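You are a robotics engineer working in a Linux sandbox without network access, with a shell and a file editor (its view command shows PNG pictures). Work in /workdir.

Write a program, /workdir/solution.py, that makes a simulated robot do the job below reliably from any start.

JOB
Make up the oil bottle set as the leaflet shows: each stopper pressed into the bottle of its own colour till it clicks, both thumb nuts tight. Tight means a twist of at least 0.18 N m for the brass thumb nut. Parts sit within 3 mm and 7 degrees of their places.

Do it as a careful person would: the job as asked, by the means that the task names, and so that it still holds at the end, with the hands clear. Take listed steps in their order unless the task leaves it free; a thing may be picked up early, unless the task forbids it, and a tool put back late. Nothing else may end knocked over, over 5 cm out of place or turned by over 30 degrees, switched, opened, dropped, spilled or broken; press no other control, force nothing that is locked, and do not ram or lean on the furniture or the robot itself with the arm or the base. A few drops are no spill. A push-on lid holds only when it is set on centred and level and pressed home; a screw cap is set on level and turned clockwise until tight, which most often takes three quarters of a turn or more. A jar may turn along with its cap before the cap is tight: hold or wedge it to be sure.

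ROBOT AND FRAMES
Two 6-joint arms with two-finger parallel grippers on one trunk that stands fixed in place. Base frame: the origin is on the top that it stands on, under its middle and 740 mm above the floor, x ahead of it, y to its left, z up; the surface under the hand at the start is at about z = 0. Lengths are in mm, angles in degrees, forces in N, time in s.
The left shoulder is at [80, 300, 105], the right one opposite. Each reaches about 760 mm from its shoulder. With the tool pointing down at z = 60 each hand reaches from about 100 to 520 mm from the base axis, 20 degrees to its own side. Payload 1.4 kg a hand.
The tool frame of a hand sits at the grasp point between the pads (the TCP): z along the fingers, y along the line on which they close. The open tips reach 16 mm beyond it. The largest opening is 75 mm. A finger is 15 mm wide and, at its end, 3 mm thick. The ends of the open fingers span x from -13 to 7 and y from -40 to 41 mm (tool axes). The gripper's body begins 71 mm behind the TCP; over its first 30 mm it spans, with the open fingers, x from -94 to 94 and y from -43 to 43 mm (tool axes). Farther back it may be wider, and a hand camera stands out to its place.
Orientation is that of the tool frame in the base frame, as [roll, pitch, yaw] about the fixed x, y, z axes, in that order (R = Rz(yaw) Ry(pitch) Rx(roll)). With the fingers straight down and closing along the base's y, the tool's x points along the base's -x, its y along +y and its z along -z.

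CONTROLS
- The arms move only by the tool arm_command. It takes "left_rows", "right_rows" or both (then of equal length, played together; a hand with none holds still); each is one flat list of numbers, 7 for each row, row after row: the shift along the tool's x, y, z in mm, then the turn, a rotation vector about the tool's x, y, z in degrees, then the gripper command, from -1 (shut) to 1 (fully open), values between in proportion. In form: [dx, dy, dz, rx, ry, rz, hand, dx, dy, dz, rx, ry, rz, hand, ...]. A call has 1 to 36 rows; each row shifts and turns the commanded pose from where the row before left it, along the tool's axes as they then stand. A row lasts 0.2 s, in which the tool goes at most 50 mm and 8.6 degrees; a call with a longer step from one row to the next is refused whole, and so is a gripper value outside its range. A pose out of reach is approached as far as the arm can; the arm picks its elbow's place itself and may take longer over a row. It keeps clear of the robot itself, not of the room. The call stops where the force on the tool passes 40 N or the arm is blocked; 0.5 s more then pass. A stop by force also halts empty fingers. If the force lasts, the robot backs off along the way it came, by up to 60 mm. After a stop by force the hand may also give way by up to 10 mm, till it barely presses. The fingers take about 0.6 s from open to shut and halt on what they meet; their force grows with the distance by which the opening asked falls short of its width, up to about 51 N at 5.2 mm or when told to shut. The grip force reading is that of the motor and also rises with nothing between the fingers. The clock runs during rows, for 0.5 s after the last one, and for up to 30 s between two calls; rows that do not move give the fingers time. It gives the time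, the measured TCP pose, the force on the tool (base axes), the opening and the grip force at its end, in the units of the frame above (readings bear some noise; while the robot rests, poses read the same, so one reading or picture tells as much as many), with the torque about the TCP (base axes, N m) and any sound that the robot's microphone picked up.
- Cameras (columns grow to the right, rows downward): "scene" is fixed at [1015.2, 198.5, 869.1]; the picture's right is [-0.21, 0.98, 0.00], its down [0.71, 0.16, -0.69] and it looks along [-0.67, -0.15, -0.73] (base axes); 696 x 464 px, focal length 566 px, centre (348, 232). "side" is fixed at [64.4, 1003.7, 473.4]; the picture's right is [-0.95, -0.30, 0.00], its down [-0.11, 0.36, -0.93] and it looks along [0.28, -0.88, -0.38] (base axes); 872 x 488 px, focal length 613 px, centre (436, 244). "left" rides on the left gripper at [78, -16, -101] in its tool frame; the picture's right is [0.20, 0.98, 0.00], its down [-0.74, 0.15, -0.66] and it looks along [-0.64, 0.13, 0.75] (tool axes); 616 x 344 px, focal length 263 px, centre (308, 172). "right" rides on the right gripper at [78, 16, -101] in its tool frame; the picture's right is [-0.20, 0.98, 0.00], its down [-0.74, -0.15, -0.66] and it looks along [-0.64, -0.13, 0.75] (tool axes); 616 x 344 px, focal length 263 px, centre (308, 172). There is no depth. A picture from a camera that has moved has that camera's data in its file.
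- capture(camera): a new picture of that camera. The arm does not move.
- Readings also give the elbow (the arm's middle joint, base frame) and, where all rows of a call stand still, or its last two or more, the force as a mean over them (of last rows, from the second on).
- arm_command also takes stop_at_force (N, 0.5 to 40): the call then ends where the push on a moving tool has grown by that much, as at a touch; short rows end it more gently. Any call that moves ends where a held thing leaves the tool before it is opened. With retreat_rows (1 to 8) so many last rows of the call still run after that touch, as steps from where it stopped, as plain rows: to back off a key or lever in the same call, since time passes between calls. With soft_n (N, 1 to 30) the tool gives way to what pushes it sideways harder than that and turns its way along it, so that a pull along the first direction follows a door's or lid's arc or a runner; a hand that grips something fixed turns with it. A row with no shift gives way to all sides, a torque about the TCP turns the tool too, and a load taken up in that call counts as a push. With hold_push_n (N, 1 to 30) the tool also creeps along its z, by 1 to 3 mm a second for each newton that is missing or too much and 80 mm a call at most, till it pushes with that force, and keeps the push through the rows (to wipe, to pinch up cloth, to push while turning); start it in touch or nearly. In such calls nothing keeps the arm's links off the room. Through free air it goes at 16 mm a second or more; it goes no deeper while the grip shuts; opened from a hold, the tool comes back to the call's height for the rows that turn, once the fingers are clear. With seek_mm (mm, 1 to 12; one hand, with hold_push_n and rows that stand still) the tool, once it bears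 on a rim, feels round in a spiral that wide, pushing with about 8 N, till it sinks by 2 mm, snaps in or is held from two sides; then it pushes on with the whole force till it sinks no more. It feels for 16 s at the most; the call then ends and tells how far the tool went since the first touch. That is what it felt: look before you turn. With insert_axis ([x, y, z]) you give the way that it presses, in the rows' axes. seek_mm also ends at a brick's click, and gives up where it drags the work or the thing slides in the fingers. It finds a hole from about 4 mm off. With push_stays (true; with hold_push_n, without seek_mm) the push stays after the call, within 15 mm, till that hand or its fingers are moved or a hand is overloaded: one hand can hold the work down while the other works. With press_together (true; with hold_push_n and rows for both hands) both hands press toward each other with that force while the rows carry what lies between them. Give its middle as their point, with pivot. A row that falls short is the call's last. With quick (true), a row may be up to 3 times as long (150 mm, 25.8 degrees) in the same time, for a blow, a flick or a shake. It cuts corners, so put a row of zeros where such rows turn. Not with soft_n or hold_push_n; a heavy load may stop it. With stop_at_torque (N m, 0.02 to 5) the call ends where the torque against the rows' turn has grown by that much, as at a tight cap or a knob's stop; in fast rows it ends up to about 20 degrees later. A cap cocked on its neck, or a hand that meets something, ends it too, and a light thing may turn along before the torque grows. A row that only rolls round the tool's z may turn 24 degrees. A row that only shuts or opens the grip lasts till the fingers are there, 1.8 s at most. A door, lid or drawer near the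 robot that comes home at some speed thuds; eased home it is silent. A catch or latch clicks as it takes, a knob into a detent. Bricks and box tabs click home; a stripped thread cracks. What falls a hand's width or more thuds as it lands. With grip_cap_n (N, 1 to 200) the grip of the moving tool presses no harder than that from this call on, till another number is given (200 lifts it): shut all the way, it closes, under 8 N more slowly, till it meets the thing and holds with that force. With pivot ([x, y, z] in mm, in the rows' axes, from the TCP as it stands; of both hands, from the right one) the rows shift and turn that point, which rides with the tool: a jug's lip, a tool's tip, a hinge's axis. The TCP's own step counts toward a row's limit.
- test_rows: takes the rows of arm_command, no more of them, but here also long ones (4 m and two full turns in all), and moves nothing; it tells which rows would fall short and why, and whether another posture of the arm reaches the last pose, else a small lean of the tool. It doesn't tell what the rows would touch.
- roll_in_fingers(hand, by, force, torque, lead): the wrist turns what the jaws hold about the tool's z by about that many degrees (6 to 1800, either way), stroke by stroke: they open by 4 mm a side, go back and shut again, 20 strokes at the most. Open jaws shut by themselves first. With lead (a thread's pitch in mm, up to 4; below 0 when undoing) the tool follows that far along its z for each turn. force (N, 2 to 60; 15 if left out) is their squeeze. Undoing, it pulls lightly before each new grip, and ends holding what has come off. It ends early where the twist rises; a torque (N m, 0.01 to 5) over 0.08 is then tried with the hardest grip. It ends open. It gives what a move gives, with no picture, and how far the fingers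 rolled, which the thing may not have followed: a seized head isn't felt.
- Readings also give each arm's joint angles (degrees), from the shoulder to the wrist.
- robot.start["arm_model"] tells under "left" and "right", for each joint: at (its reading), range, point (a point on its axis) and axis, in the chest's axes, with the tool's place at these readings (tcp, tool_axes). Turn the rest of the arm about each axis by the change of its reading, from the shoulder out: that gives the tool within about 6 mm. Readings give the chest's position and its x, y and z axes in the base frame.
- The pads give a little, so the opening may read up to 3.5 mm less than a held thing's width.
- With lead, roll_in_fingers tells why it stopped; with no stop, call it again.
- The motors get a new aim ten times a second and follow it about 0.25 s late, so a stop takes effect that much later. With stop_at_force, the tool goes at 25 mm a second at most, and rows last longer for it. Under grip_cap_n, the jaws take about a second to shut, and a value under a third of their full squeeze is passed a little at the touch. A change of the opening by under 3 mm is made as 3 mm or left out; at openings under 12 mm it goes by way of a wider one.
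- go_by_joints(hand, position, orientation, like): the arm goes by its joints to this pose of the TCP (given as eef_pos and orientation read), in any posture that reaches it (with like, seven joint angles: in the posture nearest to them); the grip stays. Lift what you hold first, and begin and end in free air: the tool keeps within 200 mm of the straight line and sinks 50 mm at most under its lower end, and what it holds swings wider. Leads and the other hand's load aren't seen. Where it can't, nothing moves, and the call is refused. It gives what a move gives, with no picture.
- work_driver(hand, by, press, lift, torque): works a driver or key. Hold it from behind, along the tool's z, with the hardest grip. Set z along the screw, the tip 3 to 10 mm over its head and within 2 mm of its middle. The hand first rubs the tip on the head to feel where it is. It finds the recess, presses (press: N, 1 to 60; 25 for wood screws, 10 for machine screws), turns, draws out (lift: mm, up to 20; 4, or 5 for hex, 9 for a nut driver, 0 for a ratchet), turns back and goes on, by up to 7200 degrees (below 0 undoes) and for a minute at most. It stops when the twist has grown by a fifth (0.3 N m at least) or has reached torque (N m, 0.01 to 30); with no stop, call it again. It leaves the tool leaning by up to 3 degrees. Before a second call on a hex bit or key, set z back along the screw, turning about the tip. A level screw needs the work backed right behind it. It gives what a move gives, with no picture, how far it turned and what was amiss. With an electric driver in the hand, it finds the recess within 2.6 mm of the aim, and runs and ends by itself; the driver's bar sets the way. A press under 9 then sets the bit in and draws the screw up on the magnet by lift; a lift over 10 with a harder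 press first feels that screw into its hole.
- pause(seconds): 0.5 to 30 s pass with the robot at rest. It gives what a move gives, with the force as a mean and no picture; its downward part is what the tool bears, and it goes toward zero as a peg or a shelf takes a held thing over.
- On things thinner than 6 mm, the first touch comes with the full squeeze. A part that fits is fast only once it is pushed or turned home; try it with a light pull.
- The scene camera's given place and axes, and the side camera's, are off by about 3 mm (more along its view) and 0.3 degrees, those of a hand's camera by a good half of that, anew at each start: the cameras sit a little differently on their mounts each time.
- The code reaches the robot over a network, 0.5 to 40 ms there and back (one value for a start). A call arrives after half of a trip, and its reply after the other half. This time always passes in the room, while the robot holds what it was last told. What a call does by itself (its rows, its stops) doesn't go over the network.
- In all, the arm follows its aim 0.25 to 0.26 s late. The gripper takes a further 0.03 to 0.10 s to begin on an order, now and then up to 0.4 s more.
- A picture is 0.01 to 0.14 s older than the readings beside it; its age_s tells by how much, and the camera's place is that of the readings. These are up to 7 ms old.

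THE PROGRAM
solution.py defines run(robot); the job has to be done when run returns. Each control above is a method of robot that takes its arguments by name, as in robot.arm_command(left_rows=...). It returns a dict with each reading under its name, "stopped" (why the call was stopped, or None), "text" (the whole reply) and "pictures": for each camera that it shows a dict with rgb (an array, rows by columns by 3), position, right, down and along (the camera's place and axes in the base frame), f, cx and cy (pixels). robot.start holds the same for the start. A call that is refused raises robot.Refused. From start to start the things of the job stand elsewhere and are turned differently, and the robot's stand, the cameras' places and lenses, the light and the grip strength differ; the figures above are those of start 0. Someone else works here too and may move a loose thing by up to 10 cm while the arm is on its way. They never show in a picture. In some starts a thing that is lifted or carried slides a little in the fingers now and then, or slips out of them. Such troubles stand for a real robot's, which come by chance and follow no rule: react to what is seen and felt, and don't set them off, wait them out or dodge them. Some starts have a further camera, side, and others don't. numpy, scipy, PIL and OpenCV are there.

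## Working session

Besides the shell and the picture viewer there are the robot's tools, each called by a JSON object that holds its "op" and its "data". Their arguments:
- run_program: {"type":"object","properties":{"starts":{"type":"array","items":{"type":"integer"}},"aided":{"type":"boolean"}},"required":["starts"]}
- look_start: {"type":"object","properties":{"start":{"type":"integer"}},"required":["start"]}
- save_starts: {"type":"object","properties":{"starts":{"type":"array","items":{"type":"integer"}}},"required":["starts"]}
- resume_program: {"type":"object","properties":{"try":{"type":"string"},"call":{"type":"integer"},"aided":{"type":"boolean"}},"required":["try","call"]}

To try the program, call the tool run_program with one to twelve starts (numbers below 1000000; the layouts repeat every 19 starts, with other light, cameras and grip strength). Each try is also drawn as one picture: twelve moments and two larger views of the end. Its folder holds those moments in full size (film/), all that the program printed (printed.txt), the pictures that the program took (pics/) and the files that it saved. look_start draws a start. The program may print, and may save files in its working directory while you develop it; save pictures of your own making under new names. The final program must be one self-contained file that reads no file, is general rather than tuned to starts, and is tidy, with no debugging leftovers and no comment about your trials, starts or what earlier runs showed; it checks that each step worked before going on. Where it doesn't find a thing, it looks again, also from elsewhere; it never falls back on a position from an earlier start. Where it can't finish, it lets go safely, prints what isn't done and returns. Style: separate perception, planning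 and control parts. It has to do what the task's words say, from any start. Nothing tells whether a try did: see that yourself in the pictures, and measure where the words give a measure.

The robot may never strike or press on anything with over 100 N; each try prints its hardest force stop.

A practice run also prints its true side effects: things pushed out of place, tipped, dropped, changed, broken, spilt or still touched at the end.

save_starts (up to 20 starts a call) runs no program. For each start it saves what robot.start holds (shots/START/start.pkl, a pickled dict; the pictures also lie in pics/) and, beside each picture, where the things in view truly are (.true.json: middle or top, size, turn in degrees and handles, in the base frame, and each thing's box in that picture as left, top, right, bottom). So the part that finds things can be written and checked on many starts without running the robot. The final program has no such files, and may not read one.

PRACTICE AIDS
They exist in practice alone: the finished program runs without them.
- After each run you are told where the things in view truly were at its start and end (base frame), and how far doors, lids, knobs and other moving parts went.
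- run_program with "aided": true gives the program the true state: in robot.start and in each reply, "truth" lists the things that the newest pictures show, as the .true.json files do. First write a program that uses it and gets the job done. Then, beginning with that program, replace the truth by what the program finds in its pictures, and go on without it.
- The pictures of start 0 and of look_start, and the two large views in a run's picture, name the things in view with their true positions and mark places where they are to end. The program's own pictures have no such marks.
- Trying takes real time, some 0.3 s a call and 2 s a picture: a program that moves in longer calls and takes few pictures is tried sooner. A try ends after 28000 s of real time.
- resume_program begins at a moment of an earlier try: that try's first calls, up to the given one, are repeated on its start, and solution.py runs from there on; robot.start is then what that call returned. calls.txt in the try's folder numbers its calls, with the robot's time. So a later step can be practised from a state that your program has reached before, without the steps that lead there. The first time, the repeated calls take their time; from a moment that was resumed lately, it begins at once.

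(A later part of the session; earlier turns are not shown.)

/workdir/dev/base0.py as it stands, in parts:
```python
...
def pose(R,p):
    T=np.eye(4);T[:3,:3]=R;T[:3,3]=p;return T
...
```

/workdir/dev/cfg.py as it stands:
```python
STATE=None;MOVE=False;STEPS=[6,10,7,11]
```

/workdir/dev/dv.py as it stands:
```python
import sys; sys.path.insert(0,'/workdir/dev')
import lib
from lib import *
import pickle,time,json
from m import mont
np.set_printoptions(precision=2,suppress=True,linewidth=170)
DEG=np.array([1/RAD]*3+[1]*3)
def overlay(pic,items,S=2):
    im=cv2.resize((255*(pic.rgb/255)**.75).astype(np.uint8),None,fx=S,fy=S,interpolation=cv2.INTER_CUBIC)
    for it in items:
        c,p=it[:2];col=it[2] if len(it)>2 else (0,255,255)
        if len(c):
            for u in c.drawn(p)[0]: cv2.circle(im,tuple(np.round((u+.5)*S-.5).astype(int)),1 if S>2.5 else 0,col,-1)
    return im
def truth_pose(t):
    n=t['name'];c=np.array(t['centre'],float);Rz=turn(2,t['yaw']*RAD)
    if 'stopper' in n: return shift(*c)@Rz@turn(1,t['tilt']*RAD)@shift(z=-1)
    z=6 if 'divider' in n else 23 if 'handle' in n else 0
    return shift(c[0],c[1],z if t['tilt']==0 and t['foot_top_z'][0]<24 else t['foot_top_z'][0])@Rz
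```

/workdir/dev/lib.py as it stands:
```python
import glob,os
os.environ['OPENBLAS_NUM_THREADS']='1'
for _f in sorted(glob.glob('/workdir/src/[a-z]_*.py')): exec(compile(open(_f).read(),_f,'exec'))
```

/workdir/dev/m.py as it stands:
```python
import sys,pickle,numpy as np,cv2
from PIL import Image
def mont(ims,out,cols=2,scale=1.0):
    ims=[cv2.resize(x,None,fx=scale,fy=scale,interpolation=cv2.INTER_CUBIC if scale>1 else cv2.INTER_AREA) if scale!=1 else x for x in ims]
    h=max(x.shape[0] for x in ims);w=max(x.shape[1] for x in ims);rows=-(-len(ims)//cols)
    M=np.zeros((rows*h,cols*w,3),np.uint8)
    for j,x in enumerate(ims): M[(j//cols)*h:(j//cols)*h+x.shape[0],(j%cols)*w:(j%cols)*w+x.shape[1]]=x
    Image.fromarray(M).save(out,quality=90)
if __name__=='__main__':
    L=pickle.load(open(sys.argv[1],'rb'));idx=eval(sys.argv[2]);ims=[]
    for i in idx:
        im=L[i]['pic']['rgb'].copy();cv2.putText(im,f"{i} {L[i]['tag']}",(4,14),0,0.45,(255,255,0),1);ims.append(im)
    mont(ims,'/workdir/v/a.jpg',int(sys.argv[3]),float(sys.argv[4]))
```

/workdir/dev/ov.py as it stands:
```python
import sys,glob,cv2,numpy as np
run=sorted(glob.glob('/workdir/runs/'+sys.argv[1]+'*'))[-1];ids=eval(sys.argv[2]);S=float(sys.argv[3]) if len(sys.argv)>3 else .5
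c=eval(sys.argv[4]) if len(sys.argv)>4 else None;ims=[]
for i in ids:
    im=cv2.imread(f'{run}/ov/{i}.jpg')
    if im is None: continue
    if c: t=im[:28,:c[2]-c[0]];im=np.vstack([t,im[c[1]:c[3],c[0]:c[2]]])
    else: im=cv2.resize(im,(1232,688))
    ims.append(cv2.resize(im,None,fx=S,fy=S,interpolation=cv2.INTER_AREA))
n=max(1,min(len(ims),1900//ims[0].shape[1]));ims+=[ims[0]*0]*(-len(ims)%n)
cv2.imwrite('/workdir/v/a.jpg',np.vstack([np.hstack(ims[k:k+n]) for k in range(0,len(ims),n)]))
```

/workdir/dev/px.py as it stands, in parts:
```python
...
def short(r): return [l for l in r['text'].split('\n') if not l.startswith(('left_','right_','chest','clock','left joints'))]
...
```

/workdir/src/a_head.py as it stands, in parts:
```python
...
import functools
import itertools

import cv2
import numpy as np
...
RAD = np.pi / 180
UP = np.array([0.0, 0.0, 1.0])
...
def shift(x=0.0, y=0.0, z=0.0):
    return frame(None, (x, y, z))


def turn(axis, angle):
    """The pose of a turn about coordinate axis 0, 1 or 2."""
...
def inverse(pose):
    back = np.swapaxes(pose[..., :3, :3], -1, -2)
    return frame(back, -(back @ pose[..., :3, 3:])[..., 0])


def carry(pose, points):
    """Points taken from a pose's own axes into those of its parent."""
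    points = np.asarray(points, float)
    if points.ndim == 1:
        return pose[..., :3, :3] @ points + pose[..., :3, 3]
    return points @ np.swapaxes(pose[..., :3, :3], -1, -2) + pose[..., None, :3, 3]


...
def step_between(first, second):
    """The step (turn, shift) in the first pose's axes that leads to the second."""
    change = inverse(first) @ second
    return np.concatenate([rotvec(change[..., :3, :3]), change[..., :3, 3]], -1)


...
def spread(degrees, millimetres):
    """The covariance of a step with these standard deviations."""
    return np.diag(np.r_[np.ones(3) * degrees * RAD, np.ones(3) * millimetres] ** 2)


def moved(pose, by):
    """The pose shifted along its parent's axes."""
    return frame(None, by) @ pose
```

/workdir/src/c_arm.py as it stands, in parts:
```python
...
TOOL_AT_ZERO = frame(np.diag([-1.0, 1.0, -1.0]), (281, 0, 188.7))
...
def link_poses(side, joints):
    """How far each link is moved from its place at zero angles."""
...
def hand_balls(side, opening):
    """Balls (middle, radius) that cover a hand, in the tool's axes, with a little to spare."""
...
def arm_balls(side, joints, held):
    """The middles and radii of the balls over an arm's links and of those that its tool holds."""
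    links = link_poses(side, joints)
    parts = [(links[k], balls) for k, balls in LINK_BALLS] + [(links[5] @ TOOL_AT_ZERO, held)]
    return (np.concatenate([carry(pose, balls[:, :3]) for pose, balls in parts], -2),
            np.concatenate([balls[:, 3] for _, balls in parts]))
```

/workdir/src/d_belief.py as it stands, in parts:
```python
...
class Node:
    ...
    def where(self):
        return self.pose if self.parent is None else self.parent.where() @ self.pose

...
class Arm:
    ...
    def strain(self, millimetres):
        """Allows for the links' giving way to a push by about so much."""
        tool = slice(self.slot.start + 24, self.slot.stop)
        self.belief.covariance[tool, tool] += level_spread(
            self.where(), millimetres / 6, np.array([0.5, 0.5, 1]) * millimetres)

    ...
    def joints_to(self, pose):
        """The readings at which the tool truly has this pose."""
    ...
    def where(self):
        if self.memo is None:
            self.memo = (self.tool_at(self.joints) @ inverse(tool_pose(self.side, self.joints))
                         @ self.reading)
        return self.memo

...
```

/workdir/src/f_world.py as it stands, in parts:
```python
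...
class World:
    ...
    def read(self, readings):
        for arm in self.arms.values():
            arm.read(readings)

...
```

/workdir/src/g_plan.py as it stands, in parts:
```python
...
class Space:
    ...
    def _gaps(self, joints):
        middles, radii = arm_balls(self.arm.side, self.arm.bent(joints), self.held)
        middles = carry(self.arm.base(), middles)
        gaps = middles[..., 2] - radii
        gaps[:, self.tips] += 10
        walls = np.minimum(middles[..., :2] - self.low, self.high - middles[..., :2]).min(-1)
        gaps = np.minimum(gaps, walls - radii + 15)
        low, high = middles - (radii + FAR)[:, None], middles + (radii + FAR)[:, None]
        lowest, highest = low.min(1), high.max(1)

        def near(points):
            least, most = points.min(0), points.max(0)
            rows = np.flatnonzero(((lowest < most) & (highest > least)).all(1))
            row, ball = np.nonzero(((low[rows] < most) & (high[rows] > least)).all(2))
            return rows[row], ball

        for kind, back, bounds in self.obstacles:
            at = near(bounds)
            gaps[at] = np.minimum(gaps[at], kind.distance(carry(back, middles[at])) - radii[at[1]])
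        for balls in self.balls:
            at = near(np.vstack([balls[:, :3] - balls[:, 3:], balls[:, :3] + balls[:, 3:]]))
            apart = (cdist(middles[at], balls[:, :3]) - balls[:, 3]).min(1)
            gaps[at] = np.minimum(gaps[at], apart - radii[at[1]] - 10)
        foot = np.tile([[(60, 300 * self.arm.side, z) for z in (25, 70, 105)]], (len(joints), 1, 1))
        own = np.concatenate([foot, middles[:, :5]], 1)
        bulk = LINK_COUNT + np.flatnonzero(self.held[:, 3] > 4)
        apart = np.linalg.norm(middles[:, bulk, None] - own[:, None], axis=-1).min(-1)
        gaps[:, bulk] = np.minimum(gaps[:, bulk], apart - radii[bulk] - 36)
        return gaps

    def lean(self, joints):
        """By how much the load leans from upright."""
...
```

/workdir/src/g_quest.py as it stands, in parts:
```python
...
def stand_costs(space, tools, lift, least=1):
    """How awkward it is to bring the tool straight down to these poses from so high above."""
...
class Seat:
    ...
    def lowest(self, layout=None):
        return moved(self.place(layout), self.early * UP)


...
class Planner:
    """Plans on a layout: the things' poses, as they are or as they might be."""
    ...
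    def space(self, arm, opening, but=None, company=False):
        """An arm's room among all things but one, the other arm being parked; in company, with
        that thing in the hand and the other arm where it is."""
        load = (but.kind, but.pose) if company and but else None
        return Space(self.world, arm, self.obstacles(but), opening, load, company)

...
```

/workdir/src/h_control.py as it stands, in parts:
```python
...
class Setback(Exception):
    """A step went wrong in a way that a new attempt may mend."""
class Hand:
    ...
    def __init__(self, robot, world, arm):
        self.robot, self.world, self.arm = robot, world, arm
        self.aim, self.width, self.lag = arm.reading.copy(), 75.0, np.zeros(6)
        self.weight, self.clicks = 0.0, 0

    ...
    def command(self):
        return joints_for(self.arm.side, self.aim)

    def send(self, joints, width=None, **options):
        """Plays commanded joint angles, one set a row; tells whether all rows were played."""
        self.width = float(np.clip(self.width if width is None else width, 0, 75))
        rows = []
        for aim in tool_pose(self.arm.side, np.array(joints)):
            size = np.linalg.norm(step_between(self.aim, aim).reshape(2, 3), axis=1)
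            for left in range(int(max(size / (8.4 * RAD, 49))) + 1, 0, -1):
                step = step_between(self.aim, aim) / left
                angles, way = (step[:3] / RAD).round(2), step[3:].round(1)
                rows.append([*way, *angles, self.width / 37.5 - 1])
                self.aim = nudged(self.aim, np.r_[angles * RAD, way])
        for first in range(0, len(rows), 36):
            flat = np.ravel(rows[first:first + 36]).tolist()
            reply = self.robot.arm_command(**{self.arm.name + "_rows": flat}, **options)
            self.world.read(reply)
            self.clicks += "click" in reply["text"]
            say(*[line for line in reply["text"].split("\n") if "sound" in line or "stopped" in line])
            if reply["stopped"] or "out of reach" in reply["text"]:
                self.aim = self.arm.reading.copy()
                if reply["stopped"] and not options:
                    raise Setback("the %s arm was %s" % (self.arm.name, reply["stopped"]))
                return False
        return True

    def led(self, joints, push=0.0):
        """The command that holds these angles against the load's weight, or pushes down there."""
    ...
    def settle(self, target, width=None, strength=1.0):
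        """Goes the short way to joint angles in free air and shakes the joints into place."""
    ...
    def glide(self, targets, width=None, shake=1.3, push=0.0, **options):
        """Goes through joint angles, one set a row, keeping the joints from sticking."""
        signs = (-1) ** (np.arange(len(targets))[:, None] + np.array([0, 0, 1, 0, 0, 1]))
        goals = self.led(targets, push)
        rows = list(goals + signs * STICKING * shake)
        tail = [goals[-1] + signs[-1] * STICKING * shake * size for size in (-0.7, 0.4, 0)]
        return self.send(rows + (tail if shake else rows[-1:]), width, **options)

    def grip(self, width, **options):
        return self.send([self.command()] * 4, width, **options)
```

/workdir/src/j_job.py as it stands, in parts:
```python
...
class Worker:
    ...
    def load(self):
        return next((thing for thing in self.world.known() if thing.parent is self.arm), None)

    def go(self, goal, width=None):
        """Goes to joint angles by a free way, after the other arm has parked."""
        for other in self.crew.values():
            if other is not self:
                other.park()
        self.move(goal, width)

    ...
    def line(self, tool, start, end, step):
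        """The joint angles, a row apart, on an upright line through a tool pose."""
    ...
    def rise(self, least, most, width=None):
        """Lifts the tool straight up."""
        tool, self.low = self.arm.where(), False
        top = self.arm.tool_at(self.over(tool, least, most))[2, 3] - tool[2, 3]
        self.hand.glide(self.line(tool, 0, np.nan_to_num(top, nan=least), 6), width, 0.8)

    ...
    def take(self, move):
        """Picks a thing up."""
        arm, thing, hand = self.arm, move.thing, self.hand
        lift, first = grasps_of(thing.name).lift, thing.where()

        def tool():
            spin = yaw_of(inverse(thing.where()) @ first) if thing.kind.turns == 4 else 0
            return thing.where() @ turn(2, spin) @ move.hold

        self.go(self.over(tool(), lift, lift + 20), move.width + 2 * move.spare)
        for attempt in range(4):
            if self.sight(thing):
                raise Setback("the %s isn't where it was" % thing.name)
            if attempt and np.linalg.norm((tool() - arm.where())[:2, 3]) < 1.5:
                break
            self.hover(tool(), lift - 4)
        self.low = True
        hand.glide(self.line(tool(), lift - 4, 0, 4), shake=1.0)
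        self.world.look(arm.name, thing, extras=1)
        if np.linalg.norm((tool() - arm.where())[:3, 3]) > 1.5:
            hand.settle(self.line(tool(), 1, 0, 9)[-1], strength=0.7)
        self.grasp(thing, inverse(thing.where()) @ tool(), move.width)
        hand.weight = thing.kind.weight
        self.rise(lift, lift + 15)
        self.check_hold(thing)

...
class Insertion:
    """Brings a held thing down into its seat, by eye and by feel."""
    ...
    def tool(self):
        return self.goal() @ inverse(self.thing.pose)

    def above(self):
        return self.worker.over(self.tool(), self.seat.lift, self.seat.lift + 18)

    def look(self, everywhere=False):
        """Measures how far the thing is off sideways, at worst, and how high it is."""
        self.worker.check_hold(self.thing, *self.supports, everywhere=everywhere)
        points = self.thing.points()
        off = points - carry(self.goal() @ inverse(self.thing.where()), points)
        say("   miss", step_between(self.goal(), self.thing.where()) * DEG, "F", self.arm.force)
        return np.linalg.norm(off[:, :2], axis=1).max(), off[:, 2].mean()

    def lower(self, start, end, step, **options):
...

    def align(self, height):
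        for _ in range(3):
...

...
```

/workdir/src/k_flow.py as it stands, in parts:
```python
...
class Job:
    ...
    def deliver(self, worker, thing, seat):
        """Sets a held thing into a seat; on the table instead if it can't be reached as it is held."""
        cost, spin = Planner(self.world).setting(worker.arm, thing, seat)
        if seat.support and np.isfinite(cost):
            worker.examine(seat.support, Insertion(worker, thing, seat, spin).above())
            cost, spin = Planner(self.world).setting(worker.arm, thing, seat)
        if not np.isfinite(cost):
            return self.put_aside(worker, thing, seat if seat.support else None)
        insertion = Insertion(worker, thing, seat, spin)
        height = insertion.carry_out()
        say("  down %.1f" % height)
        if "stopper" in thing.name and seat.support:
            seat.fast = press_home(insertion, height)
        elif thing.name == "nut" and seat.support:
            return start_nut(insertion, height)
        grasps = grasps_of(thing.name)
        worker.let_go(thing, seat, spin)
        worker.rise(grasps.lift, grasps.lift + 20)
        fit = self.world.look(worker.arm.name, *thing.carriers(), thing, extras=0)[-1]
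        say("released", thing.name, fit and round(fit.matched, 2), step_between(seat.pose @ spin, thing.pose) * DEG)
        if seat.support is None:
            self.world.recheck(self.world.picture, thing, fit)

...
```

```bash
cd /workdir; cat > dev/sc2.py <<'E'
from dv import *
B,F=pickle.load(open('/workdir/dev/sc.pkl','rb'))
def seg(P,a,b):
    d=b-a;t=np.clip(dot(P-a,d)/dot(d,d),0,1);return np.linalg.norm(P-a-t[...,None]*d,axis=-1)
def feats(J):
    L=link_poses(1,J);T=L[5]@TOOL_AT_ZERO
    sh=carry(L[1],(80,0,105));el=carry(L[1],(80,0,369))
    H=hand_balls(1,75);M,r=arm_balls(1,J,H)
    up=(seg(M[:,14:],sh[:,None],el[:,None])-r[14:]);base=seg(M[:,14:],np.array([60.,300,0]),np.array([60.,300,70]))-r[14:]
    mast=np.hypot(M[...,0],M[...,1])-r
    return up,base,mast,T,M
up,base,mast,T,M=feats(B)
o=np.argsort(-np.minimum(np.minimum(up.min(1),base.min(1)),mast.min(1)))
for i in o[:40]:
    Ti=inverse(T[i]);print((B[i]/RAD).round(),'up %.0f #%d base %.0f #%d mast %.0f #%d'%(up[i].min(),up[i].argmin()+14,base[i].min(),base[i].argmin()+14,mast[i].min(),mast[i].argmin()),'base in tool',carry(Ti,(60,300,50)).round(),'sh',carry(Ti,carry(link_poses(1,B[i])[1],(80,0,105))).round())
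g=np.minimum(np.minimum(up.min(1),base.min(1)),mast.min(1));print(np.percentile(g,[0,10,30,50,70,90,100]))
E
python3 dev/sc2.py
```

```text
[ 68.   5.  52. -38.  39. -94.] up 110 #124 base 111 #124 mast 280 #0 base in tool [-142. -164.  -60.] sh [-105. -164. -106.]
[ 72. -11.  59. -45.  47. -96.] up 108 #124 base 113 #124 mast 228 #6 base in tool [-140. -160.  -94.] sh [ -97. -147. -132.]
[ 34.  13.  54. -19.  63. -41.] up 94 #36 base 101 #124 mast 278 #0 base in tool [ -89. -162.  -89.] sh [ -38. -145. -112.]
[ 67. -10.  59. -60.  63.  32.] up 99 #36 base 93 #36 mast 235 #6 base in tool [ 161.   67. -140.] sh [ 112.   90. -163.]
[ 53. -22.  63. -39.  58. -86.] up 93 #124 base 100 #124 mast 188 #6 base in tool [-131. -146. -105.] sh [ -86. -124. -135.]
[-26.   5.  60. -31. -67.  86.] up 91 #130 base 96 #130 mast 114 #61 base in tool [-165.  108. -111.] sh [-112.  118. -134.]
[ 74. -15.  58. -40. -13.  70.] up 87 #125 base 96 #125 mast 211 #6 base in tool [-15. 162. -49.] sh [  -9.  141. -104.]
[ 49.   9.  43. -18.  -3. -92.] up 85 #121 base 93 #60 mast 280 #0 base in tool [ -39. -130.   37.] sh [ -42. -143.  -20.]
[  65.   14.   37.  -10.    4. -103.] up 82 #124 base 112 #124 mast 286 #0 base in tool [ -87. -103.   65.] sh [ -87. -125.   11.]
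[ 67.  -5.  57. -48. -68. -60.] up 92 #36 base 81 #36 mast 254 #6 base in tool [ 128. -114. -129.] sh [  74. -125. -150.]
[ 64.   3.  40. -21.  18. -33.] up 80 #36 base 113 #57 mast 279 #0 base in tool [  56. -141.   25.] sh [  68. -127.  -31.]
[-59.  -9.  41. -17. -17. -81.] up 80 #119 base 103 #57 mast 129 #130 base in tool [  41. -135.   36.] sh [  23. -133.  -20.]
[-10.  19.  55. -28. -47.  33.] up 78 #125 base 82 #126 mast 173 #57 base in tool [-21. 148. -63.] sh [ 21. 129. -99.]
[ 20. -21.  66. -37.  46. -55.] up 78 #120 base 83 #121 mast 227 #6 base in tool [ -45. -144.  -88.] sh [ -18. -110. -127.]
[-84. -26.  55. -21. -58. -97.] up 77 #119 base 92 #36 mast 82 #16 base in tool [  86. -132.  -76.] sh [  40. -114. -106.]
[-28. -14.  70. -51. -69.  56.] up 73 #17 base 101 #17 mast 114 #57 base in tool [ -34.  148. -138.] sh [   1.  106. -158.]
[ 77. -47.  66. -42.  -4.  74.] up 73 #126 base 85 #125 mast 86 #6 base in tool [ -8. 151. -77.] sh [ -16.  112. -120.]
[ 77.  10.  55. -19. -49.  43.] up 72 #127 base 76 #130 mast 284 #0 base in tool [-80. 143. -55.] sh [-34. 131. -89.]
[ -59.   12.   48.  -24.  -56. -106.] up 106 #119 base 113 #36 mast 71 #130 base in tool [  65. -160.  -67.] sh [  15. -163.  -98.]
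[-58. -33.  60. -40. -58. -66.] up 68 #36 base 76 #36 mast 90 #64 base in tool [ 111. -116. -108.] sh [  60. -104. -134.]
[-68. -30.  71. -61. -48.  24.] up 67 #36 base 84 #36 mast 66 #124 base in tool [  92.   99. -136.] sh [  72.   53. -166.]
[-43.  -3.  57. -15. -54.  53.] up 63 #129 base 70 #130 mast 87 #57 base in tool [-121.  130.  -64.] sh [-74. 118. -97.]
[-47. -25.  52. -26. -26.  38.] up 63 #125 base 89 #125 mast 120 #57 base in tool [ 29. 151. -18.] sh [ 29. 120. -67.]
[ 48.  -9.  54. -44.  67.  33.] up 63 #36 base 72 #36 mast 239 #6 base in tool [ 174.   15. -121.] sh [ 131.   47. -143.]
[-73.   9.  45. -32.  -2. -31.] up 62 #36 base 93 #36 mast 92 #124 base in tool [114. -90.  -4.] sh [114. -92. -63.]
[-78. -39.  56. -33.  -9.  54.] up 62 #125 base 86 #125 mast 100 #121 base in tool [ 41. 148. -36.] sh [ 26. 116. -83.]
[-61.   9.  34.  -6.   1. 110.] up 85 #130 base 118 #64 mast 62 #36 base in tool [-75. 103.  84.] sh [-82. 119.  29.]
[-105.  -19.   63.  -32.   64.  114.] up 84 #17 base 98 #125 mast 61 #16 base in tool [  19.  150. -108.] sh [ -25.  121. -134.]
[-91.   8.  64. -39.  54. -45.] up 82 #36 base 80 #124 mast 61 #14 base in tool [ -39. -140.  -98.] sh [   4. -117. -132.]
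[ 72. -23.  57. -49.  56.  29.] up 60 #36 base 73 #36 mast 175 #6 base in tool [ 171.   31. -115.] sh [ 122.   50. -142.]
[ 34. -11.  57. -21.  43. -62.] up 59 #123 base 69 #124 mast 237 #6 base in tool [-101. -133.  -44.] sh [ -64. -119.  -86.]
[  9.   1.  57. -26.  28. -68.] up 59 #121 base 61 #123 mast 266 #0 base in tool [ -74. -120.  -27.] sh [ -45. -121.  -78.]
[ 15.  -8.  63. -30.  59.  82.] up 70 #56 base 59 #36 mast 251 #6 base in tool [ 83.  78. -96.] sh [  35.   90. -126.]
[-68. -29.  62. -11. -58.  37.] up 58 #128 base 70 #129 mast 116 #124 base in tool [-92. 137. -80.] sh [ -60.   98. -111.]
[ -2. -18.  64. -33.  34. -47.] up 58 #119 base 62 #119 mast 253 #7 base in tool [ -21. -129.  -60.] sh [  -2. -102. -108.]
[ 15. -31.  66. -30.  50. -90.] up 57 #37 base 63 #124 mast 227 #6 base in tool [-140. -101.  -86.] sh [ -97.  -86. -122.]
[-79. -46.  56. -30.   6.  39.] up 57 #125 base 85 #125 mast 120 #16 base in tool [ 92.  91. -31.] sh [ 60.  71. -76.]
[ 71. -49.  70. -44.  45. -33.] up 56 #36 base 75 #36 mast 84 #6 base in tool [  46. -125. -110.] sh [  29.  -78. -141.]
[-38. -20.  50. -24. -21.  14.] up 54 #36 base 89 #115 mast 162 #57 base in tool [83. 96. -4.] sh [ 74.  73. -57.]
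[ 71.  16.  48. -18. -20. -52.] up 54 #36 base 56 #57 mast 287 #0 base in tool [ 66. -36.  11.] sh [ 67. -67. -39.]
[-36.57 -16.54   3.52  34.99  43.97  58.94 110.14]
```

```bash
cd /workdir; cat >> dev/sc2.py <<'E'
print()
def box(P,lo,hi): return np.linalg.norm(np.maximum(np.maximum(lo-P,P-hi),0),axis=-1)
r=arm_balls(1,B,hand_balls(1,75))[1]
pl=box(M,np.array([24,200,0]),np.array([96,400,20]))-r;pl[:,:14]=999
for i in o[:60:2]:
    print((B[i]/RAD).round(),'up %.0f base %.0f mast %.0f plate %.0f #%d'%(up[i].min(),base[i].min(),mast[i].min(),pl[i].min(),pl[i].argmin()),M[i,pl[i].argmin()].round())
E
python3 dev/sc2.py | tail -31
```

```text
[ 68.   5.  52. -38.  39. -94.] up 110 base 111 mast 280 plate 19 #124 [ 68. 424.  41.]
[ 34.  13.  54. -19.  63. -41.] up 94 base 101 mast 278 plate 9 #124 [ 98. 407.  40.]
[ 53. -22.  63. -39.  58. -86.] up 93 base 100 mast 188 plate 36 #124 [ 59. 413.  67.]
[ 74. -15.  58. -40. -13.  70.] up 87 base 96 mast 211 plate 12 #118 [106. 406.  39.]
[  65.   14.   37.  -10.    4. -103.] up 82 base 112 mast 286 plate 23 #60 [ 47. 416.  39.]
[ 64.   3.  40. -21.  18. -33.] up 80 base 113 mast 279 plate 22 #60 [ 65. 419.  35.]
[-10.  19.  55. -28. -47.  33.] up 78 base 82 mast 173 plate 10 #102 [108. 198.  29.]
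[-84. -26.  55. -21. -58. -97.] up 77 base 92 mast 82 plate 21 #36 [ 87. 185.  65.]
[ 77. -47.  66. -42.  -4.  74.] up 73 base 85 mast 86 plate 21 #102 [104. 417.  38.]
[ -59.   12.   48.  -24.  -56. -106.] up 106 base 113 mast 71 plate 25 #36 [147. 191.  -2.]
[-68. -30.  71. -61. -48.  24.] up 67 base 84 mast 66 plate 25 #125 [ 48. 167.  39.]
[-47. -25.  52. -26. -26.  38.] up 63 base 89 mast 120 plate 36 #64 [ 71. 179.  51.]
[-73.   9.  45. -32.  -2. -31.] up 62 base 93 mast 92 plate 4 #65 [ 78. 194.  -3.]
[-61.   9.  34.  -6.   1. 110.] up 85 base 118 mast 62 plate 37 #64 [ 73. 182.  54.]
[-91.   8.  64. -39.  54. -45.] up 82 base 80 mast 61 plate -8 #37 [103. 197.  11.]
[ 34. -11.  57. -21.  43. -62.] up 59 base 69 mast 237 plate 33 #124 [107. 366.  64.]
[ 15.  -8.  63. -30.  59.  82.] up 70 base 59 mast 251 plate 23 #36 [145. 308.   6.]
[ -2. -18.  64. -33.  34. -47.] up 58 base 62 mast 253 plate 12 #57 [107. 407.  25.]
[-79. -46.  56. -30.   6.  39.] up 57 base 85 mast 120 plate 23 #61 [ 98. 197.  44.]
[-38. -20.  50. -24. -21.  14.] up 54 base 89 mast 162 plate 17 #61 [102. 213.  38.]
[-70. -44.  60. -21. -43.  49.] up 52 base 74 mast 111 plate 53 #130 [ 67. 204.  86.]
[-31. -35.  56. -27. -25. -79.] up 52 base 76 mast 184 plate 30 #60 [124. 208.  35.]
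[-107.  -23.   56.  -16.   49.  108.] up 51 base 71 mast 67 plate 36 #36 [-13. 166.  58.]
[ 11.   7.  60. -40.  27.  41.] up 59 base 50 mast 256 plate -2 #88 [ 97. 381.   2.]
[ 49.  -2.  56. -18.  45. -74.] up 50 base 59 mast 269 plate 37 #47 [112. 421.  64.]
[-34.   1.  60. -19.  43. -41.] up 49 base 54 mast 233 plate 22 #124 [126. 286.  38.]
[-82. -51.  56.  -9. -52.  83.] up 49 base 74 mast 139 plate 96 #130 [  7. 263. 128.]
[ 60.  -4.  52. -10.  39. -39.] up 49 base 70 mast 258 plate 35 #124 [ 88. 382.  68.]
[ -68.    9.   65.  -18.   59. -104.] up 49 base 57 mast 136 plate 23 #15 [116. 158.  64.]
[-23.  11.  52. -13. -44.  77.] up 49 base 63 mast 143 plate 53 #130 [103. 239.  86.]
```

```bash
cd /workdir; cat > dev/sc3.py <<'E'
from dv import *
B,F=pickle.load(open('/workdir/dev/sc.pkl','rb'))
def seg(P,a,b):
    d=b-a;t=np.clip(dot(P-a,d)/dot(d,d),0,1);return np.linalg.norm(P-a-t[...,None]*d,axis=-1)
def box(P,lo,hi): return np.linalg.norm(np.maximum(np.maximum(lo-P,P-hi),0),axis=-1)
def feats(J,op=75):
    L=link_poses(1,J);sh=carry(L[1],(80,0,105));el=carry(L[1],(80,0,369))
    M,r=arm_balls(1,J,hand_balls(1,op));M=M[:,14:];r=r[14:]
    return np.stack([seg(M,sh[:,None],el[:,None])-r,seg(M,np.array([60.,300,0]),np.array([60.,300,70]))-r,np.hypot(M[...,0],M[...,1])-r,box(M,np.array([24,200,0]),np.array([96,400,20]))-r],1),M
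G,M=feats(B);g=G.min(2);gf=feats(F)[0].min(2)
print(feats(np.array([[-73,-29.5,61.1,-36.4,16.3,-111.7],[-70.53,-32.59,55.87,-29.17,18.84,-113.59]])*RAD,40)[0].min(2))
th=np.array([50,55,25,30.])
k=(g-th).argmin(1)
for j,n in enumerate(('up','base','mast','plate')):
    print(n,(k==j).sum(),np.percentile(g[k==j,j],[0,10,30,50,70,90,97,100]).round())
    for i in np.flatnonzero(k==j)[np.argsort(-g[k==j,j])[:7]]: print('   ',g[i].round(),G[i,j].argmin()+14,M[i,G[i,j].argmin()].round())
print((gf-th).min(1).clip(-30,30).round()[np.argsort((gf-th).min(1))][:50])
H=hand_balls(1,75);print(H[[15,16,17,18,19,20,106,112,0,1,2,3]])
E
python3 dev/sc3.py
```

```text
[[ 67.74  85.07 116.31  35.21]
 [ 65.58  88.48 125.35  64.16]]
up 122 [21. 31. 37. 41. 45. 49. 51. 58.]
    [ 58.  70. 116.  45.] 128 [ 13. 236. 102.]
    [ 52.  74. 111.  53.] 127 [ 30. 227. 107.]
    [ 52.  68. 299.  75.] 130 [134. 313. 100.]
    [51. 71. 67. 36.] 125 [ 86. 225.  99.]
    [ 51.  73. 294.  57.] 125 [127. 336. 110.]
    [ 50.  59. 365.  37.] 124 [ 70. 371.  77.]
    [ 50.  87. 151.  71.] 125 [ 28. 234. 139.]
base 3 [39. 40. 40. 41. 42. 43. 44. 44.]
    [ 44.  44. 275.  21.] 36 [126. 278.  56.]
    [ 41.  41. 243.  27.] 36 [120. 329.  67.]
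    [ 37.  39. 252.  24.] 36 [108. 256.  69.]
mast 133 [-37. -27. -13.  -7.   2.  15.  20.  47.]
    [205. 247.  47. 172.] 124 [60. -6. 55.]
    [173. 206.  35. 157.] 78 [37. -8. 60.]
    [196. 220.  28. 135.] 124 [ 37. -16. 153.]
    [135. 191.  22. 122.] 124 [ 35.  -0. 107.]
    [217. 265.  20. 193.] 69 [ 17. -15. 110.]
    [77. 90. 20. 31.] 124 [  6.  32. 143.]
    [164. 213.  20. 167.] 119 [ 32.  -8. 153.]
plate 64 [-16.  -3.  12.  19.  24.  34.  36.  37.]
    [ 85. 118.  62.  37.] 64 [ 73. 182.  54.]
    [63. 70. 87. 36.] 130 [ 74. 218.  69.]
    [ 57.  63. 327.  36.] 124 [ 94. 368.  69.]
    [ 93. 100. 397.  36.] 124 [ 59. 413.  67.]
    [ 63.  89. 120.  36.] 64 [ 71. 179.  51.]
    [ 91.  96. 114.  35.] 130 [ 87. 194.  68.]
    [84. 98. 61. 34.] 125 [109. 200.  66.]
[-30. -30. -30. -30. -30. -30. -27. -25. -25. -21. -21. -20. -18. -18. -15. -12. -12. -12. -11. -10. -10. -10.  -9.  -9.  -8.  -7.  -6.  -6.  -6.  -6.  -6.  -5.  -5.
  -5.  -5.  -5.  -4.  -3.  -3.  -3.  -2.  -2.  -2.  -2.  -0.  -0.   2.   2.   2.   3.]
[[  56.31  -13.31 -118.46    5.5 ]
 [  62.15  -14.15 -117.23    5.5 ]
 [  68.    -15.   -116.      5.5 ]
 [  82.    -17.   -105.     26.  ]
 [ -81.    -32.    -76.     15.  ]
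 [ -61.5   -32.    -76.     15.  ]
 [ -85.    -52.78  -57.     13.  ]
 [ -85.     52.78  -57.     13.  ]
 [ -44.      0.   -105.     33.  ]
 [ -44.      0.   -122.5    33.  ]
 [ -44.      0.   -140.     33.  ]
 [ -82.      0.    -95.     19.  ]]
```

```bash
cd /workdir; python3 - <<'E'
import re
def sub(f,a,b,n=1):
    s=open(f).read();assert s.count(a)>=1,(f,a);open(f,'w').write(s.replace(a,b) if n==0 else s.replace(a,b,n))
open('src/c_arm.py','a').write('''

def room_to_itself(side, joints):
    """How far the open hand stays from where the robot holds it off its own base and upper arm."""
    links, balls = link_poses(side, joints), hand_balls(side, 75)
    balls = balls[(balls[:, 3] > 6) | (balls[:, 2] > 10)]
    hand = links[5] @ TOOL_AT_ZERO
    plate = np.abs(carry(hand, balls[:, :3]) - (60, 300 * side, 0)) - (36, 100, 20)
    upper = np.abs(carry(inverse(links[1]) @ hand, balls[:, :3]) - (80, 0, 200)) - (0, 0, 170)
    return np.minimum(*[(np.linalg.norm(np.maximum(out, 0), axis=-1) - balls[:, 3]).min(-1) - margin
                        for out, margin in ((plate, 35), (upper, 50))])
''')
sub('src/g_plan.py','''        return gaps

    def lean''','''        return np.c_[gaps, 4 + 2 * room_to_itself(self.arm.side, joints)]

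    def lean''')
sub('src/h_control.py','''            self.clicks += "click" in reply["text"]
            say(*[line for line in reply["text"].split("\\n") if "sound" in line or "stopped" in line])
            if reply["stopped"] or "out of reach" in reply["text"]:
                self.aim = self.arm.reading.copy()
                if reply["stopped"] and not options:
                    raise Setback("the %s arm was %s" % (self.arm.name, reply["stopped"]))
                return False
        return True
''','''            self.sounds += re.findall(r"\\w+", str(reply.get("heard", "")))
            say(*[line for line in reply["text"].split("\\n") if "heard" in line or "stopped" in line or "out of reach" in line])
            if reply["stopped"]:
                self.aim = self.arm.reading.copy()
                if "stop_at_torque" in options:
                    return False
                raise Setback("the %s arm was %s" % (self.arm.name, reply["stopped"]))
            if "out of reach" in reply["text"]:
                self.anchor(reply)
                return False
        return True

    def anchor(self, reply):
        """Makes the command known again, after the robot has cut some rows short."""
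        name, self.aim = self.arm.name, self.arm.reading.copy()
        try:
            self.world.read(self.robot.go_by_joints(
                hand=name, position=list(reply[name + "_eef_pos"]),
                orientation=list(reply[name + "_orientation"]),
                like=list(reply[name + "_joint angles"])))
        except self.robot.Refused:
            say("anchor refused")
''')
sub('src/h_control.py','self.weight, self.clicks = 0.0, 0','self.weight, self.sounds = 0.0, []')
sub('src/a_head.py','import itertools\n','import itertools\nimport re\n')
sub('src/j_job.py','''            hand.settle(self.line(tool(), 1, 0, 9)[-1], strength=0.7)
''','''            hand.settle(self.line(tool(), 1, 0, 9)[-1], strength=0.7)
        if np.linalg.norm((tool() - arm.where())[:3, 3]) > 4.5:
            thing.fumbles[arm] += 1
            raise Setback("the %s hand doesn't get to the %s" % (arm.name, thing.name))
''')
open('src/j_job.py','a').write('''
    def press_home(self):
        """Presses a stopper down, harder stroke by stroke; tells whether it clicked."""
        stroke = np.array([0.25, 0.5, 0.75, 0.92, 1, 1, 1, 0.7, 0.35, 0])
        joints = np.tile(self.hand.joints(), (len(stroke), 1))
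        for force in (11, 15, 19, 23, 27, 31):
            self.hand.sounds = []
            self.hand.glide(joints, shake=0.5, push=force * stroke)
            say("  pressed", force, self.hand.sounds, self.arm.reading[:3, 3], self.arm.force)
            if {"snap", "click"} & set(self.hand.sounds):
                return True
        return False
''')
sub('src/k_flow.py','press_home(insertion, height)','insertion.press_home()')
E
cat > dev/exp.py <<'E'
def nut_sweep(w,arm,nut,seat,hold,top):
    angles=np.arange(72)*5*RAD
    sp=Planner(w).space(arm,25+2*5,nut)
    ok=np.isfinite(stand_costs(sp,seat.lowest()@turn(2,-angles)@hold,top,3))
    runs=[np.argmin(np.roll(ok,-i)) for i in range(72)];i=int(np.argmax(runs));return -angles[i],runs[i]*5*RAD-5*RAD
_setting=Planner.setting
def setting(s,arm,thing,seat,least=-3):
    if thing.name=='nut' and seat.support:
        a,span=nut_sweep(s.world,arm,thing,seat,inverse(thing.pose),16);say('sweep',a/RAD,span/RAD);S['span']=span;S['a0']=a
        if span>0: return 1,turn(2,a)
    return _setting(s,arm,thing,seat,least)
Planner.setting=setting
def carry_out(s):
    s.worker.go(s.above());h=s.look(everywhere=True)[1];s.worker.low=True
    s.lower(h,17,5);s.align(17);s.lower(17,5,1.3);s.arm.strain(1.5);return s.look(everywhere=True)[1]
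_co=Insertion.carry_out
Insertion.carry_out=lambda s: carry_out(s) if s.thing.name=='nut' and s.seat.support else _co(s)
def start_nut(ins,h):
    k,arm,hand,nut,seat=ins.worker,ins.arm,ins.hand,ins.thing,ins.seat;w=k.world;a0,span=S['a0'],S['span'];hold=inverse(nut.pose)
    say('truth',tr('nut'),tr('caddy'))
    hand.grip(0,grip_cap_n=CAP)
    A=np.linspace(0,span,int(span/(6*RAD))+2)
    path=lambda A,h:arm.joints_to(moved(seat.lowest()@turn(2,a0-A)@hold,h*UP))
    def height():
        arm.strain(1.5);w.look(arm.name,w['caddy'],w['handle'],nut,extras=0);m=step_between(seat.lowest(),nut.where());return m[5]
    for stroke in range(NS):
        hand.glide(path(A[1:],h),shake=.4,push=1.5);T=arm.torque.copy();F=arm.force.copy();lag=(hand.command()-hand.joints())/RAD
        h=height();say('stroke',stroke,'h %.1f'%h,'T %.2f'%T[2],'F',F,'lag',lag,tr('nut'),tr('caddy'))
        hand.glide(path(A[-1:],h),shake=.5);hand.grip(35)
        nut.put(w['caddy'],seat.pose@shift(z=h)@turn(2,a0),spread(1,(.5,.5,1)),spread(1,(.3,.3,1)))
        hand.glide(path(A[::-1][1:],h),shake=.5);h=height()
        hand.settle(path(A[:1],h)[0],strength=.7);hand.grip(0,grip_cap_n=CAP)
        say('   regrip h %.1f'%h,arm.opening,arm.force)
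        nut.put(arm,inverse(hold),spread(1,1),spread(1,.5))
    hand.grip(38,grip_cap_n=200);nut.put(w['caddy'],seat.pose@shift(z=h),spread(1,(.5,.5,1)),spread(1,(.3,.3,1)));seat.holder=nut;k.rise(20,30)
lib.start_nut=start_nut
E
echo "STATE=None;MOVE=False;STEPS=[14,15];NS=16;CAP=15" > dev/cfg.py
printf "import sys; sys.path.insert(0,'/workdir/dev')\nfrom pj import run\n" > solution.py
```

```text
(no output)
```

{"op": "run_program", "data": {"starts": [11], "aided": true}}

```text
start 11: the program ran to its end; ended at 363 s after 206 calls; force stops 0; side effects: none; picture: runs/028_start11/film.png
truly, at the start (base frame, mm): oak caddy middle [239.0, 10.0, 105.0], turned 80.0 degrees; pale divider middle [279.0, 232.0, 34.0], turned -76.0 degrees; dark divider middle [325.0, 244.0, 34.0], turned -76.0 degrees; oak handle middle [491.0, 310.0, 29.0], turned -85.0 degrees; green oil bottle middle [237.0, -351.0, 64.0], turned -1.0 degrees; cork drip collar middle [320.0, -333.0, 6.0], turned 170.0 degrees; black oil bottle middle [376.0, -156.0, 64.0], turned 148.0 degrees; cork drip collar middle [575.0, -209.0, 6.0], turned 136.0 degrees; white oil bottle middle [394.0, -250.0, 64.0], turned -87.0 degrees; cork drip collar middle [505.0, -426.0, 6.0], turned 26.0 degrees; blue oil bottle middle [577.0, -126.0, 64.0], turned 54.0 degrees; cork drip collar middle [286.0, -227.0, 6.0], turned 158.0 degrees; brass thumb nut middle [401.0, 487.0, 8.0], turned 8.0 degrees; brass thumb nut middle [175.0, 269.0, 8.0], turned -36.0 degrees; green stopper middle [191.0, 154.0, 13.0], turned 103.0 degrees; black stopper middle [452.0, 133.0, 14.0], turned 147.0 degrees
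truly, at the end (base frame, mm): oak caddy middle [283.0, -4.0, 105.0], turned 88.0 degrees; pale divider middle [279.0, 232.0, 34.0], turned -76.0 degrees; dark divider middle [325.0, 244.0, 34.0], turned -76.0 degrees; oak handle middle [285.0, -5.0, 191.0], turned -92.0 degrees; green oil bottle middle [237.0, -351.0, 64.0], turned -1.0 degrees; cork drip collar middle [320.0, -333.0, 6.0], turned 170.0 degrees; black oil bottle middle [377.0, -157.0, 64.0], turned 146.0 degrees; cork drip collar middle [575.0, -209.0, 6.0], turned 136.0 degrees; white oil bottle middle [394.0, -250.0, 64.0], turned -87.0 degrees; cork drip collar middle [505.0, -426.0, 6.0], turned 26.0 degrees; blue oil bottle middle [577.0, -126.0, 64.0], turned 54.0 degrees; cork drip collar middle [286.0, -227.0, 6.0], turned 158.0 degrees; brass thumb nut middle [344.0, -123.0, 8.0], turned -49.0 degrees; brass thumb nut middle [175.0, 269.0, 8.0], turned -36.0 degrees; green stopper middle [191.0, 154.0, 13.0], turned 103.0 degrees; black stopper middle [452.0, 133.0, 14.0], turned 147.0 degrees
```

```bash
cd /workdir; cut -c1-260 runs/028*/say.txt | head -90
```

```text
33 #16 p7 == handle left 1.7 to caddy [0.0 0.0 184.2] hold [54.1 -0.0 171.7 4.8 -0.0 12.2]
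40 #24 p10 gripped handle opening 21.1 off [0.1 -0.1 -0.0 -0.3 -0.3 -1.1]
52 #32 p15    miss [-0.3 -0.3 -0.1 0.5 -1.5 49.7] F [-0.3 -1.1 0.7]
57 #36 p17    miss [0.2 -0.0 0.0 0.5 0.6 28.6] F [1.5 -1.4 1.0]
61 #39 p19    miss [0.0 -0.1 -0.2 0.4 0.1 17.0] F [-0.7 0.6 0.8]
61 #39 p19   gate 25 height 17.0
63 #41 p20    miss [-0.7 0.5 0.2 0.4 -0.2 3.0] F [1.1 -0.9 2.6]
63 #41 p20   down 3.0
67 #45 p21 released handle 0.97 [0.0 0.0 0.3 -0.0 -0.0 0.4]
71 #47 p22 == nut left 7.9 to caddy [-82.0 0.0 196.2] hold [-4.6 -34.8 -14.5 -4.7 1.3 15.7]
78 #55 p25 gripped nut opening 23.5 off [0.1 0.1 0.1 -0.2 0.4 -1.0]
80 #57 p26 sweep -150.0 29.999999999999996
87 #59 p27 sweep -140.0 40.0
94 #63 p30    miss [2.0 8.4 0.1 -3.6 0.9 36.5] F [-0.1 1.2 -1.4]
99 #67 p32    miss [-2.5 -7.9 -0.1 3.7 -0.9 16.7] F [0.6 -0.6 0.0]
105 #70 p34    miss [0.0 -0.1 -0.1 -0.1 0.4 16.6] F [2.5 -3.9 3.6]
111 #74 p37    miss [0.4 0.4 -0.0 0.1 -0.9 13.2] F [0.6 -0.5 2.2]
111 #74 p37   down 13.2
111 #74 p37 truth [([224.0, -68.0, 217.0], -52.0, 0), ([175.0, 269.0, 8.0], -36.0, 0)] [([239.0, 10.0, 105.0], 80.0, 0)]
117 #77 p38 stroke 0 h 10.9 T 0.00 F [-0.8 1.0 -1.4] lag [0.1 0.5 -0.1 0.5 -0.0 -0.3] [([226.0, -68.0, 217.0], -92.0, 1), ([175.0, 269.0, 8.0], -36.0, 0)] [([239.0, 10.0, 105.0], 80.0, 0)]
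119 #79 p38 heard: thud
123 #83 p39    regrip h 10.9 0.0 [-0.3 0.4 -0.3]
126 #85 p40 stroke 1 h 13.4 T 0.03 F [-0.5 -1.0 1.0] lag [0.2 0.8 -0.1 0.9 0.0 -0.5] [([344.0, -123.0, 8.0], -49.0, 180), ([175.0, 269.0, 8.0], -36.0, 0)] [([239.0, 10.0, 105.0], 80.0, 0)]
132 #91 p41    regrip h 13.4 0.0 [0.5 0.0 0.6]
134 #93 p42 stroke 2 h 10.6 T 0.03 F [-0.7 1.2 -1.1] lag [0.1 0.4 -0.1 -0.3 0.0 -0.3] [([344.0, -123.0, 8.0], -49.0, 180), ([175.0, 269.0, 8.0], -36.0, 0)] [([239.0, 10.0, 105.0], 80.0, 0)]
141 #99 p43    regrip h 10.6 0.0 [-0.7 0.8 -0.7]
143 #101 p44 stroke 3 h 5.0 T 0.03 F [-1.5 1.0 -0.9] lag [0.1 0.4 -0.5 0.5 -0.4 -0.5] [([344.0, -123.0, 8.0], -49.0, 180), ([175.0, 269.0, 8.0], -36.0, 0)] [([245.0, 2.0, 105.0], 85.0, 0)]
149 #107 p45    regrip h 5.0 0.0 [-0.2 0.6 0.3]
150 #109 p46 stroke 4 h -0.4 T 0.05 F [-0.7 1.6 -0.4] lag [0.2 0.2 -0.2 0.1 -0.3 -0.3] [([344.0, -123.0, 8.0], -49.0, 180), ([175.0, 269.0, 8.0], -36.0, 0)] [([249.0, -2.0, 105.0], 88.0, 0)]
158 #115 p47    regrip h -0.4 0.0 [-0.4 -0.3 0.4]
160 #117 p48 stroke 5 h -5.0 T 0.02 F [-0.4 0.1 0.1] lag [0.1 0.1 0.1 -0.1 -0.3 -0.3] [([344.0, -123.0, 8.0], -49.0, 180), ([175.0, 269.0, 8.0], -36.0, 0)] [([252.0, -5.0, 105.0], 90.0, 0)]
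169 #123 p49    regrip h -5.0 0.0 [-0.7 0.6 -0.6]
171 #125 p50 stroke 6 h -11.0 T -0.05 F [1.1 -1.3 1.4] lag [0.4 0.5 -0.7 0.4 -0.1 -0.2] [([344.0, -123.0, 8.0], -49.0, 180), ([175.0, 269.0, 8.0], -36.0, 0)] [([254.0, -7.0, 105.0], 91.0, 0)]
178 #131 p51    regrip h -11.0 0.0 [-0.9 1.1 -1.0]
179 #133 p52 stroke 7 h -15.8 T 0.01 F [-0.8 1.2 -0.8] lag [0.2 0.1 0.1 -0.1 -0.4 -0.5] [([344.0, -123.0, 8.0], -49.0, 180), ([175.0, 269.0, 8.0], -36.0, 0)] [([255.0, -8.0, 105.0], 92.0, 0)]
186 #139 p53    regrip h -15.8 0.0 [0.3 -0.9 -0.4]
188 #141 p54 stroke 8 h -20.7 T 0.00 F [-1.3 0.6 -0.7] lag [0.2 0.0 0.1 -0.2 -0.3 -0.2] [([344.0, -123.0, 8.0], -49.0, 180), ([175.0, 269.0, 8.0], -36.0, 0)] [([258.0, -10.0, 105.0], 93.0, 0)]
194 #147 p55    regrip h -20.7 0.0 [-1.2 0.4 -1.1]
196 #149 p56 stroke 9 h -25.4 T -0.01 F [-1.8 0.4 -1.0] lag [0.2 0.0 0.1 -0.1 -0.3 -0.4] [([344.0, -123.0, 8.0], -49.0, 180), ([175.0, 269.0, 8.0], -36.0, 0)] [([259.0, -11.0, 105.0], 94.0, 0)]
201 #155 p57    regrip h -25.4 0.0 [0.5 0.7 -0.1]
203 #157 p58 stroke 10 h -29.1 T 0.04 F [-0.2 0.5 -0.1] lag [0.1 0.1 0.2 -0.3 -0.5 -0.5] [([344.0, -123.0, 8.0], -49.0, 180), ([175.0, 269.0, 8.0], -36.0, 0)] [([262.0, -12.0, 105.0], 95.0, 0)]
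209 #163 p59    regrip h -29.1 0.0 [-0.5 0.4 -0.9]
211 #165 p60 stroke 11 h -32.9 T 0.07 F [0.3 0.5 -0.3] lag [0.2 0.4 -0.3 -0.1 -0.3 -0.6] [([344.0, -123.0, 8.0], -49.0, 180), ([175.0, 269.0, 8.0], -36.0, 0)] [([269.0, -10.0, 105.0], 93.0, 0)]
217 #171 p61    regrip h -32.9 0.0 [0.0 1.1 -0.3]
219 #173 p62 stroke 12 h -37.4 T 0.13 F [-1.5 0.2 0.3] lag [0.4 0.5 -0.2 -1.2 -0.3 -1.4] [([344.0, -123.0, 8.0], -49.0, 180), ([175.0, 269.0, 8.0], -36.0, 0)] [([273.0, -7.0, 105.0], 91.0, 0)]
226 #179 p63    regrip h -37.4 0.0 [-0.3 0.2 -1.0]
228 #181 p64 stroke 13 h -42.1 T 0.05 F [-1.7 1.9 0.0] lag [0.3 0.7 -0.6 -0.4 -0.3 -1.3] [([344.0, -123.0, 8.0], -49.0, 180), ([175.0, 269.0, 8.0], -36.0, 0)] [([277.0, -5.0, 105.0], 89.0, 0)]
234 #187 p65    regrip h -42.1 0.0 [-0.8 0.1 -0.5]
237 #189 p66 stroke 14 h -45.7 T 0.23 F [-3.2 1.7 0.8] lag [0.4 0.6 -0.2 -0.6 -0.2 -1.3] [([344.0, -123.0, 8.0], -49.0, 180), ([175.0, 269.0, 8.0], -36.0, 0)] [([278.0, -4.0, 105.0], 88.0, 0)]
244 #195 p67    regrip h -45.7 0.0 [0.2 0.7 -0.1]
246 #197 p68 stroke 15 h -51.0 T 0.08 F [-0.4 1.0 -1.0] lag [0.3 0.5 -0.6 -0.3 -0.1 -1.1] [([344.0, -123.0, 8.0], -49.0, 180), ([175.0, 269.0, 8.0], -36.0, 0)] [([281.0, -3.0, 105.0], 87.0, 0)]
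253 #203 p69    regrip h -51.0 0.0 [-0.5 0.7 -1.1]
```

```bash
cd /workdir; python3 dev/ov.py 028 "[26,28,30,32,34,35,36,37,38]" 1.0 "(300,100,930,430)"; ls runs/028*/ov | wc -l
```

```text
69
```

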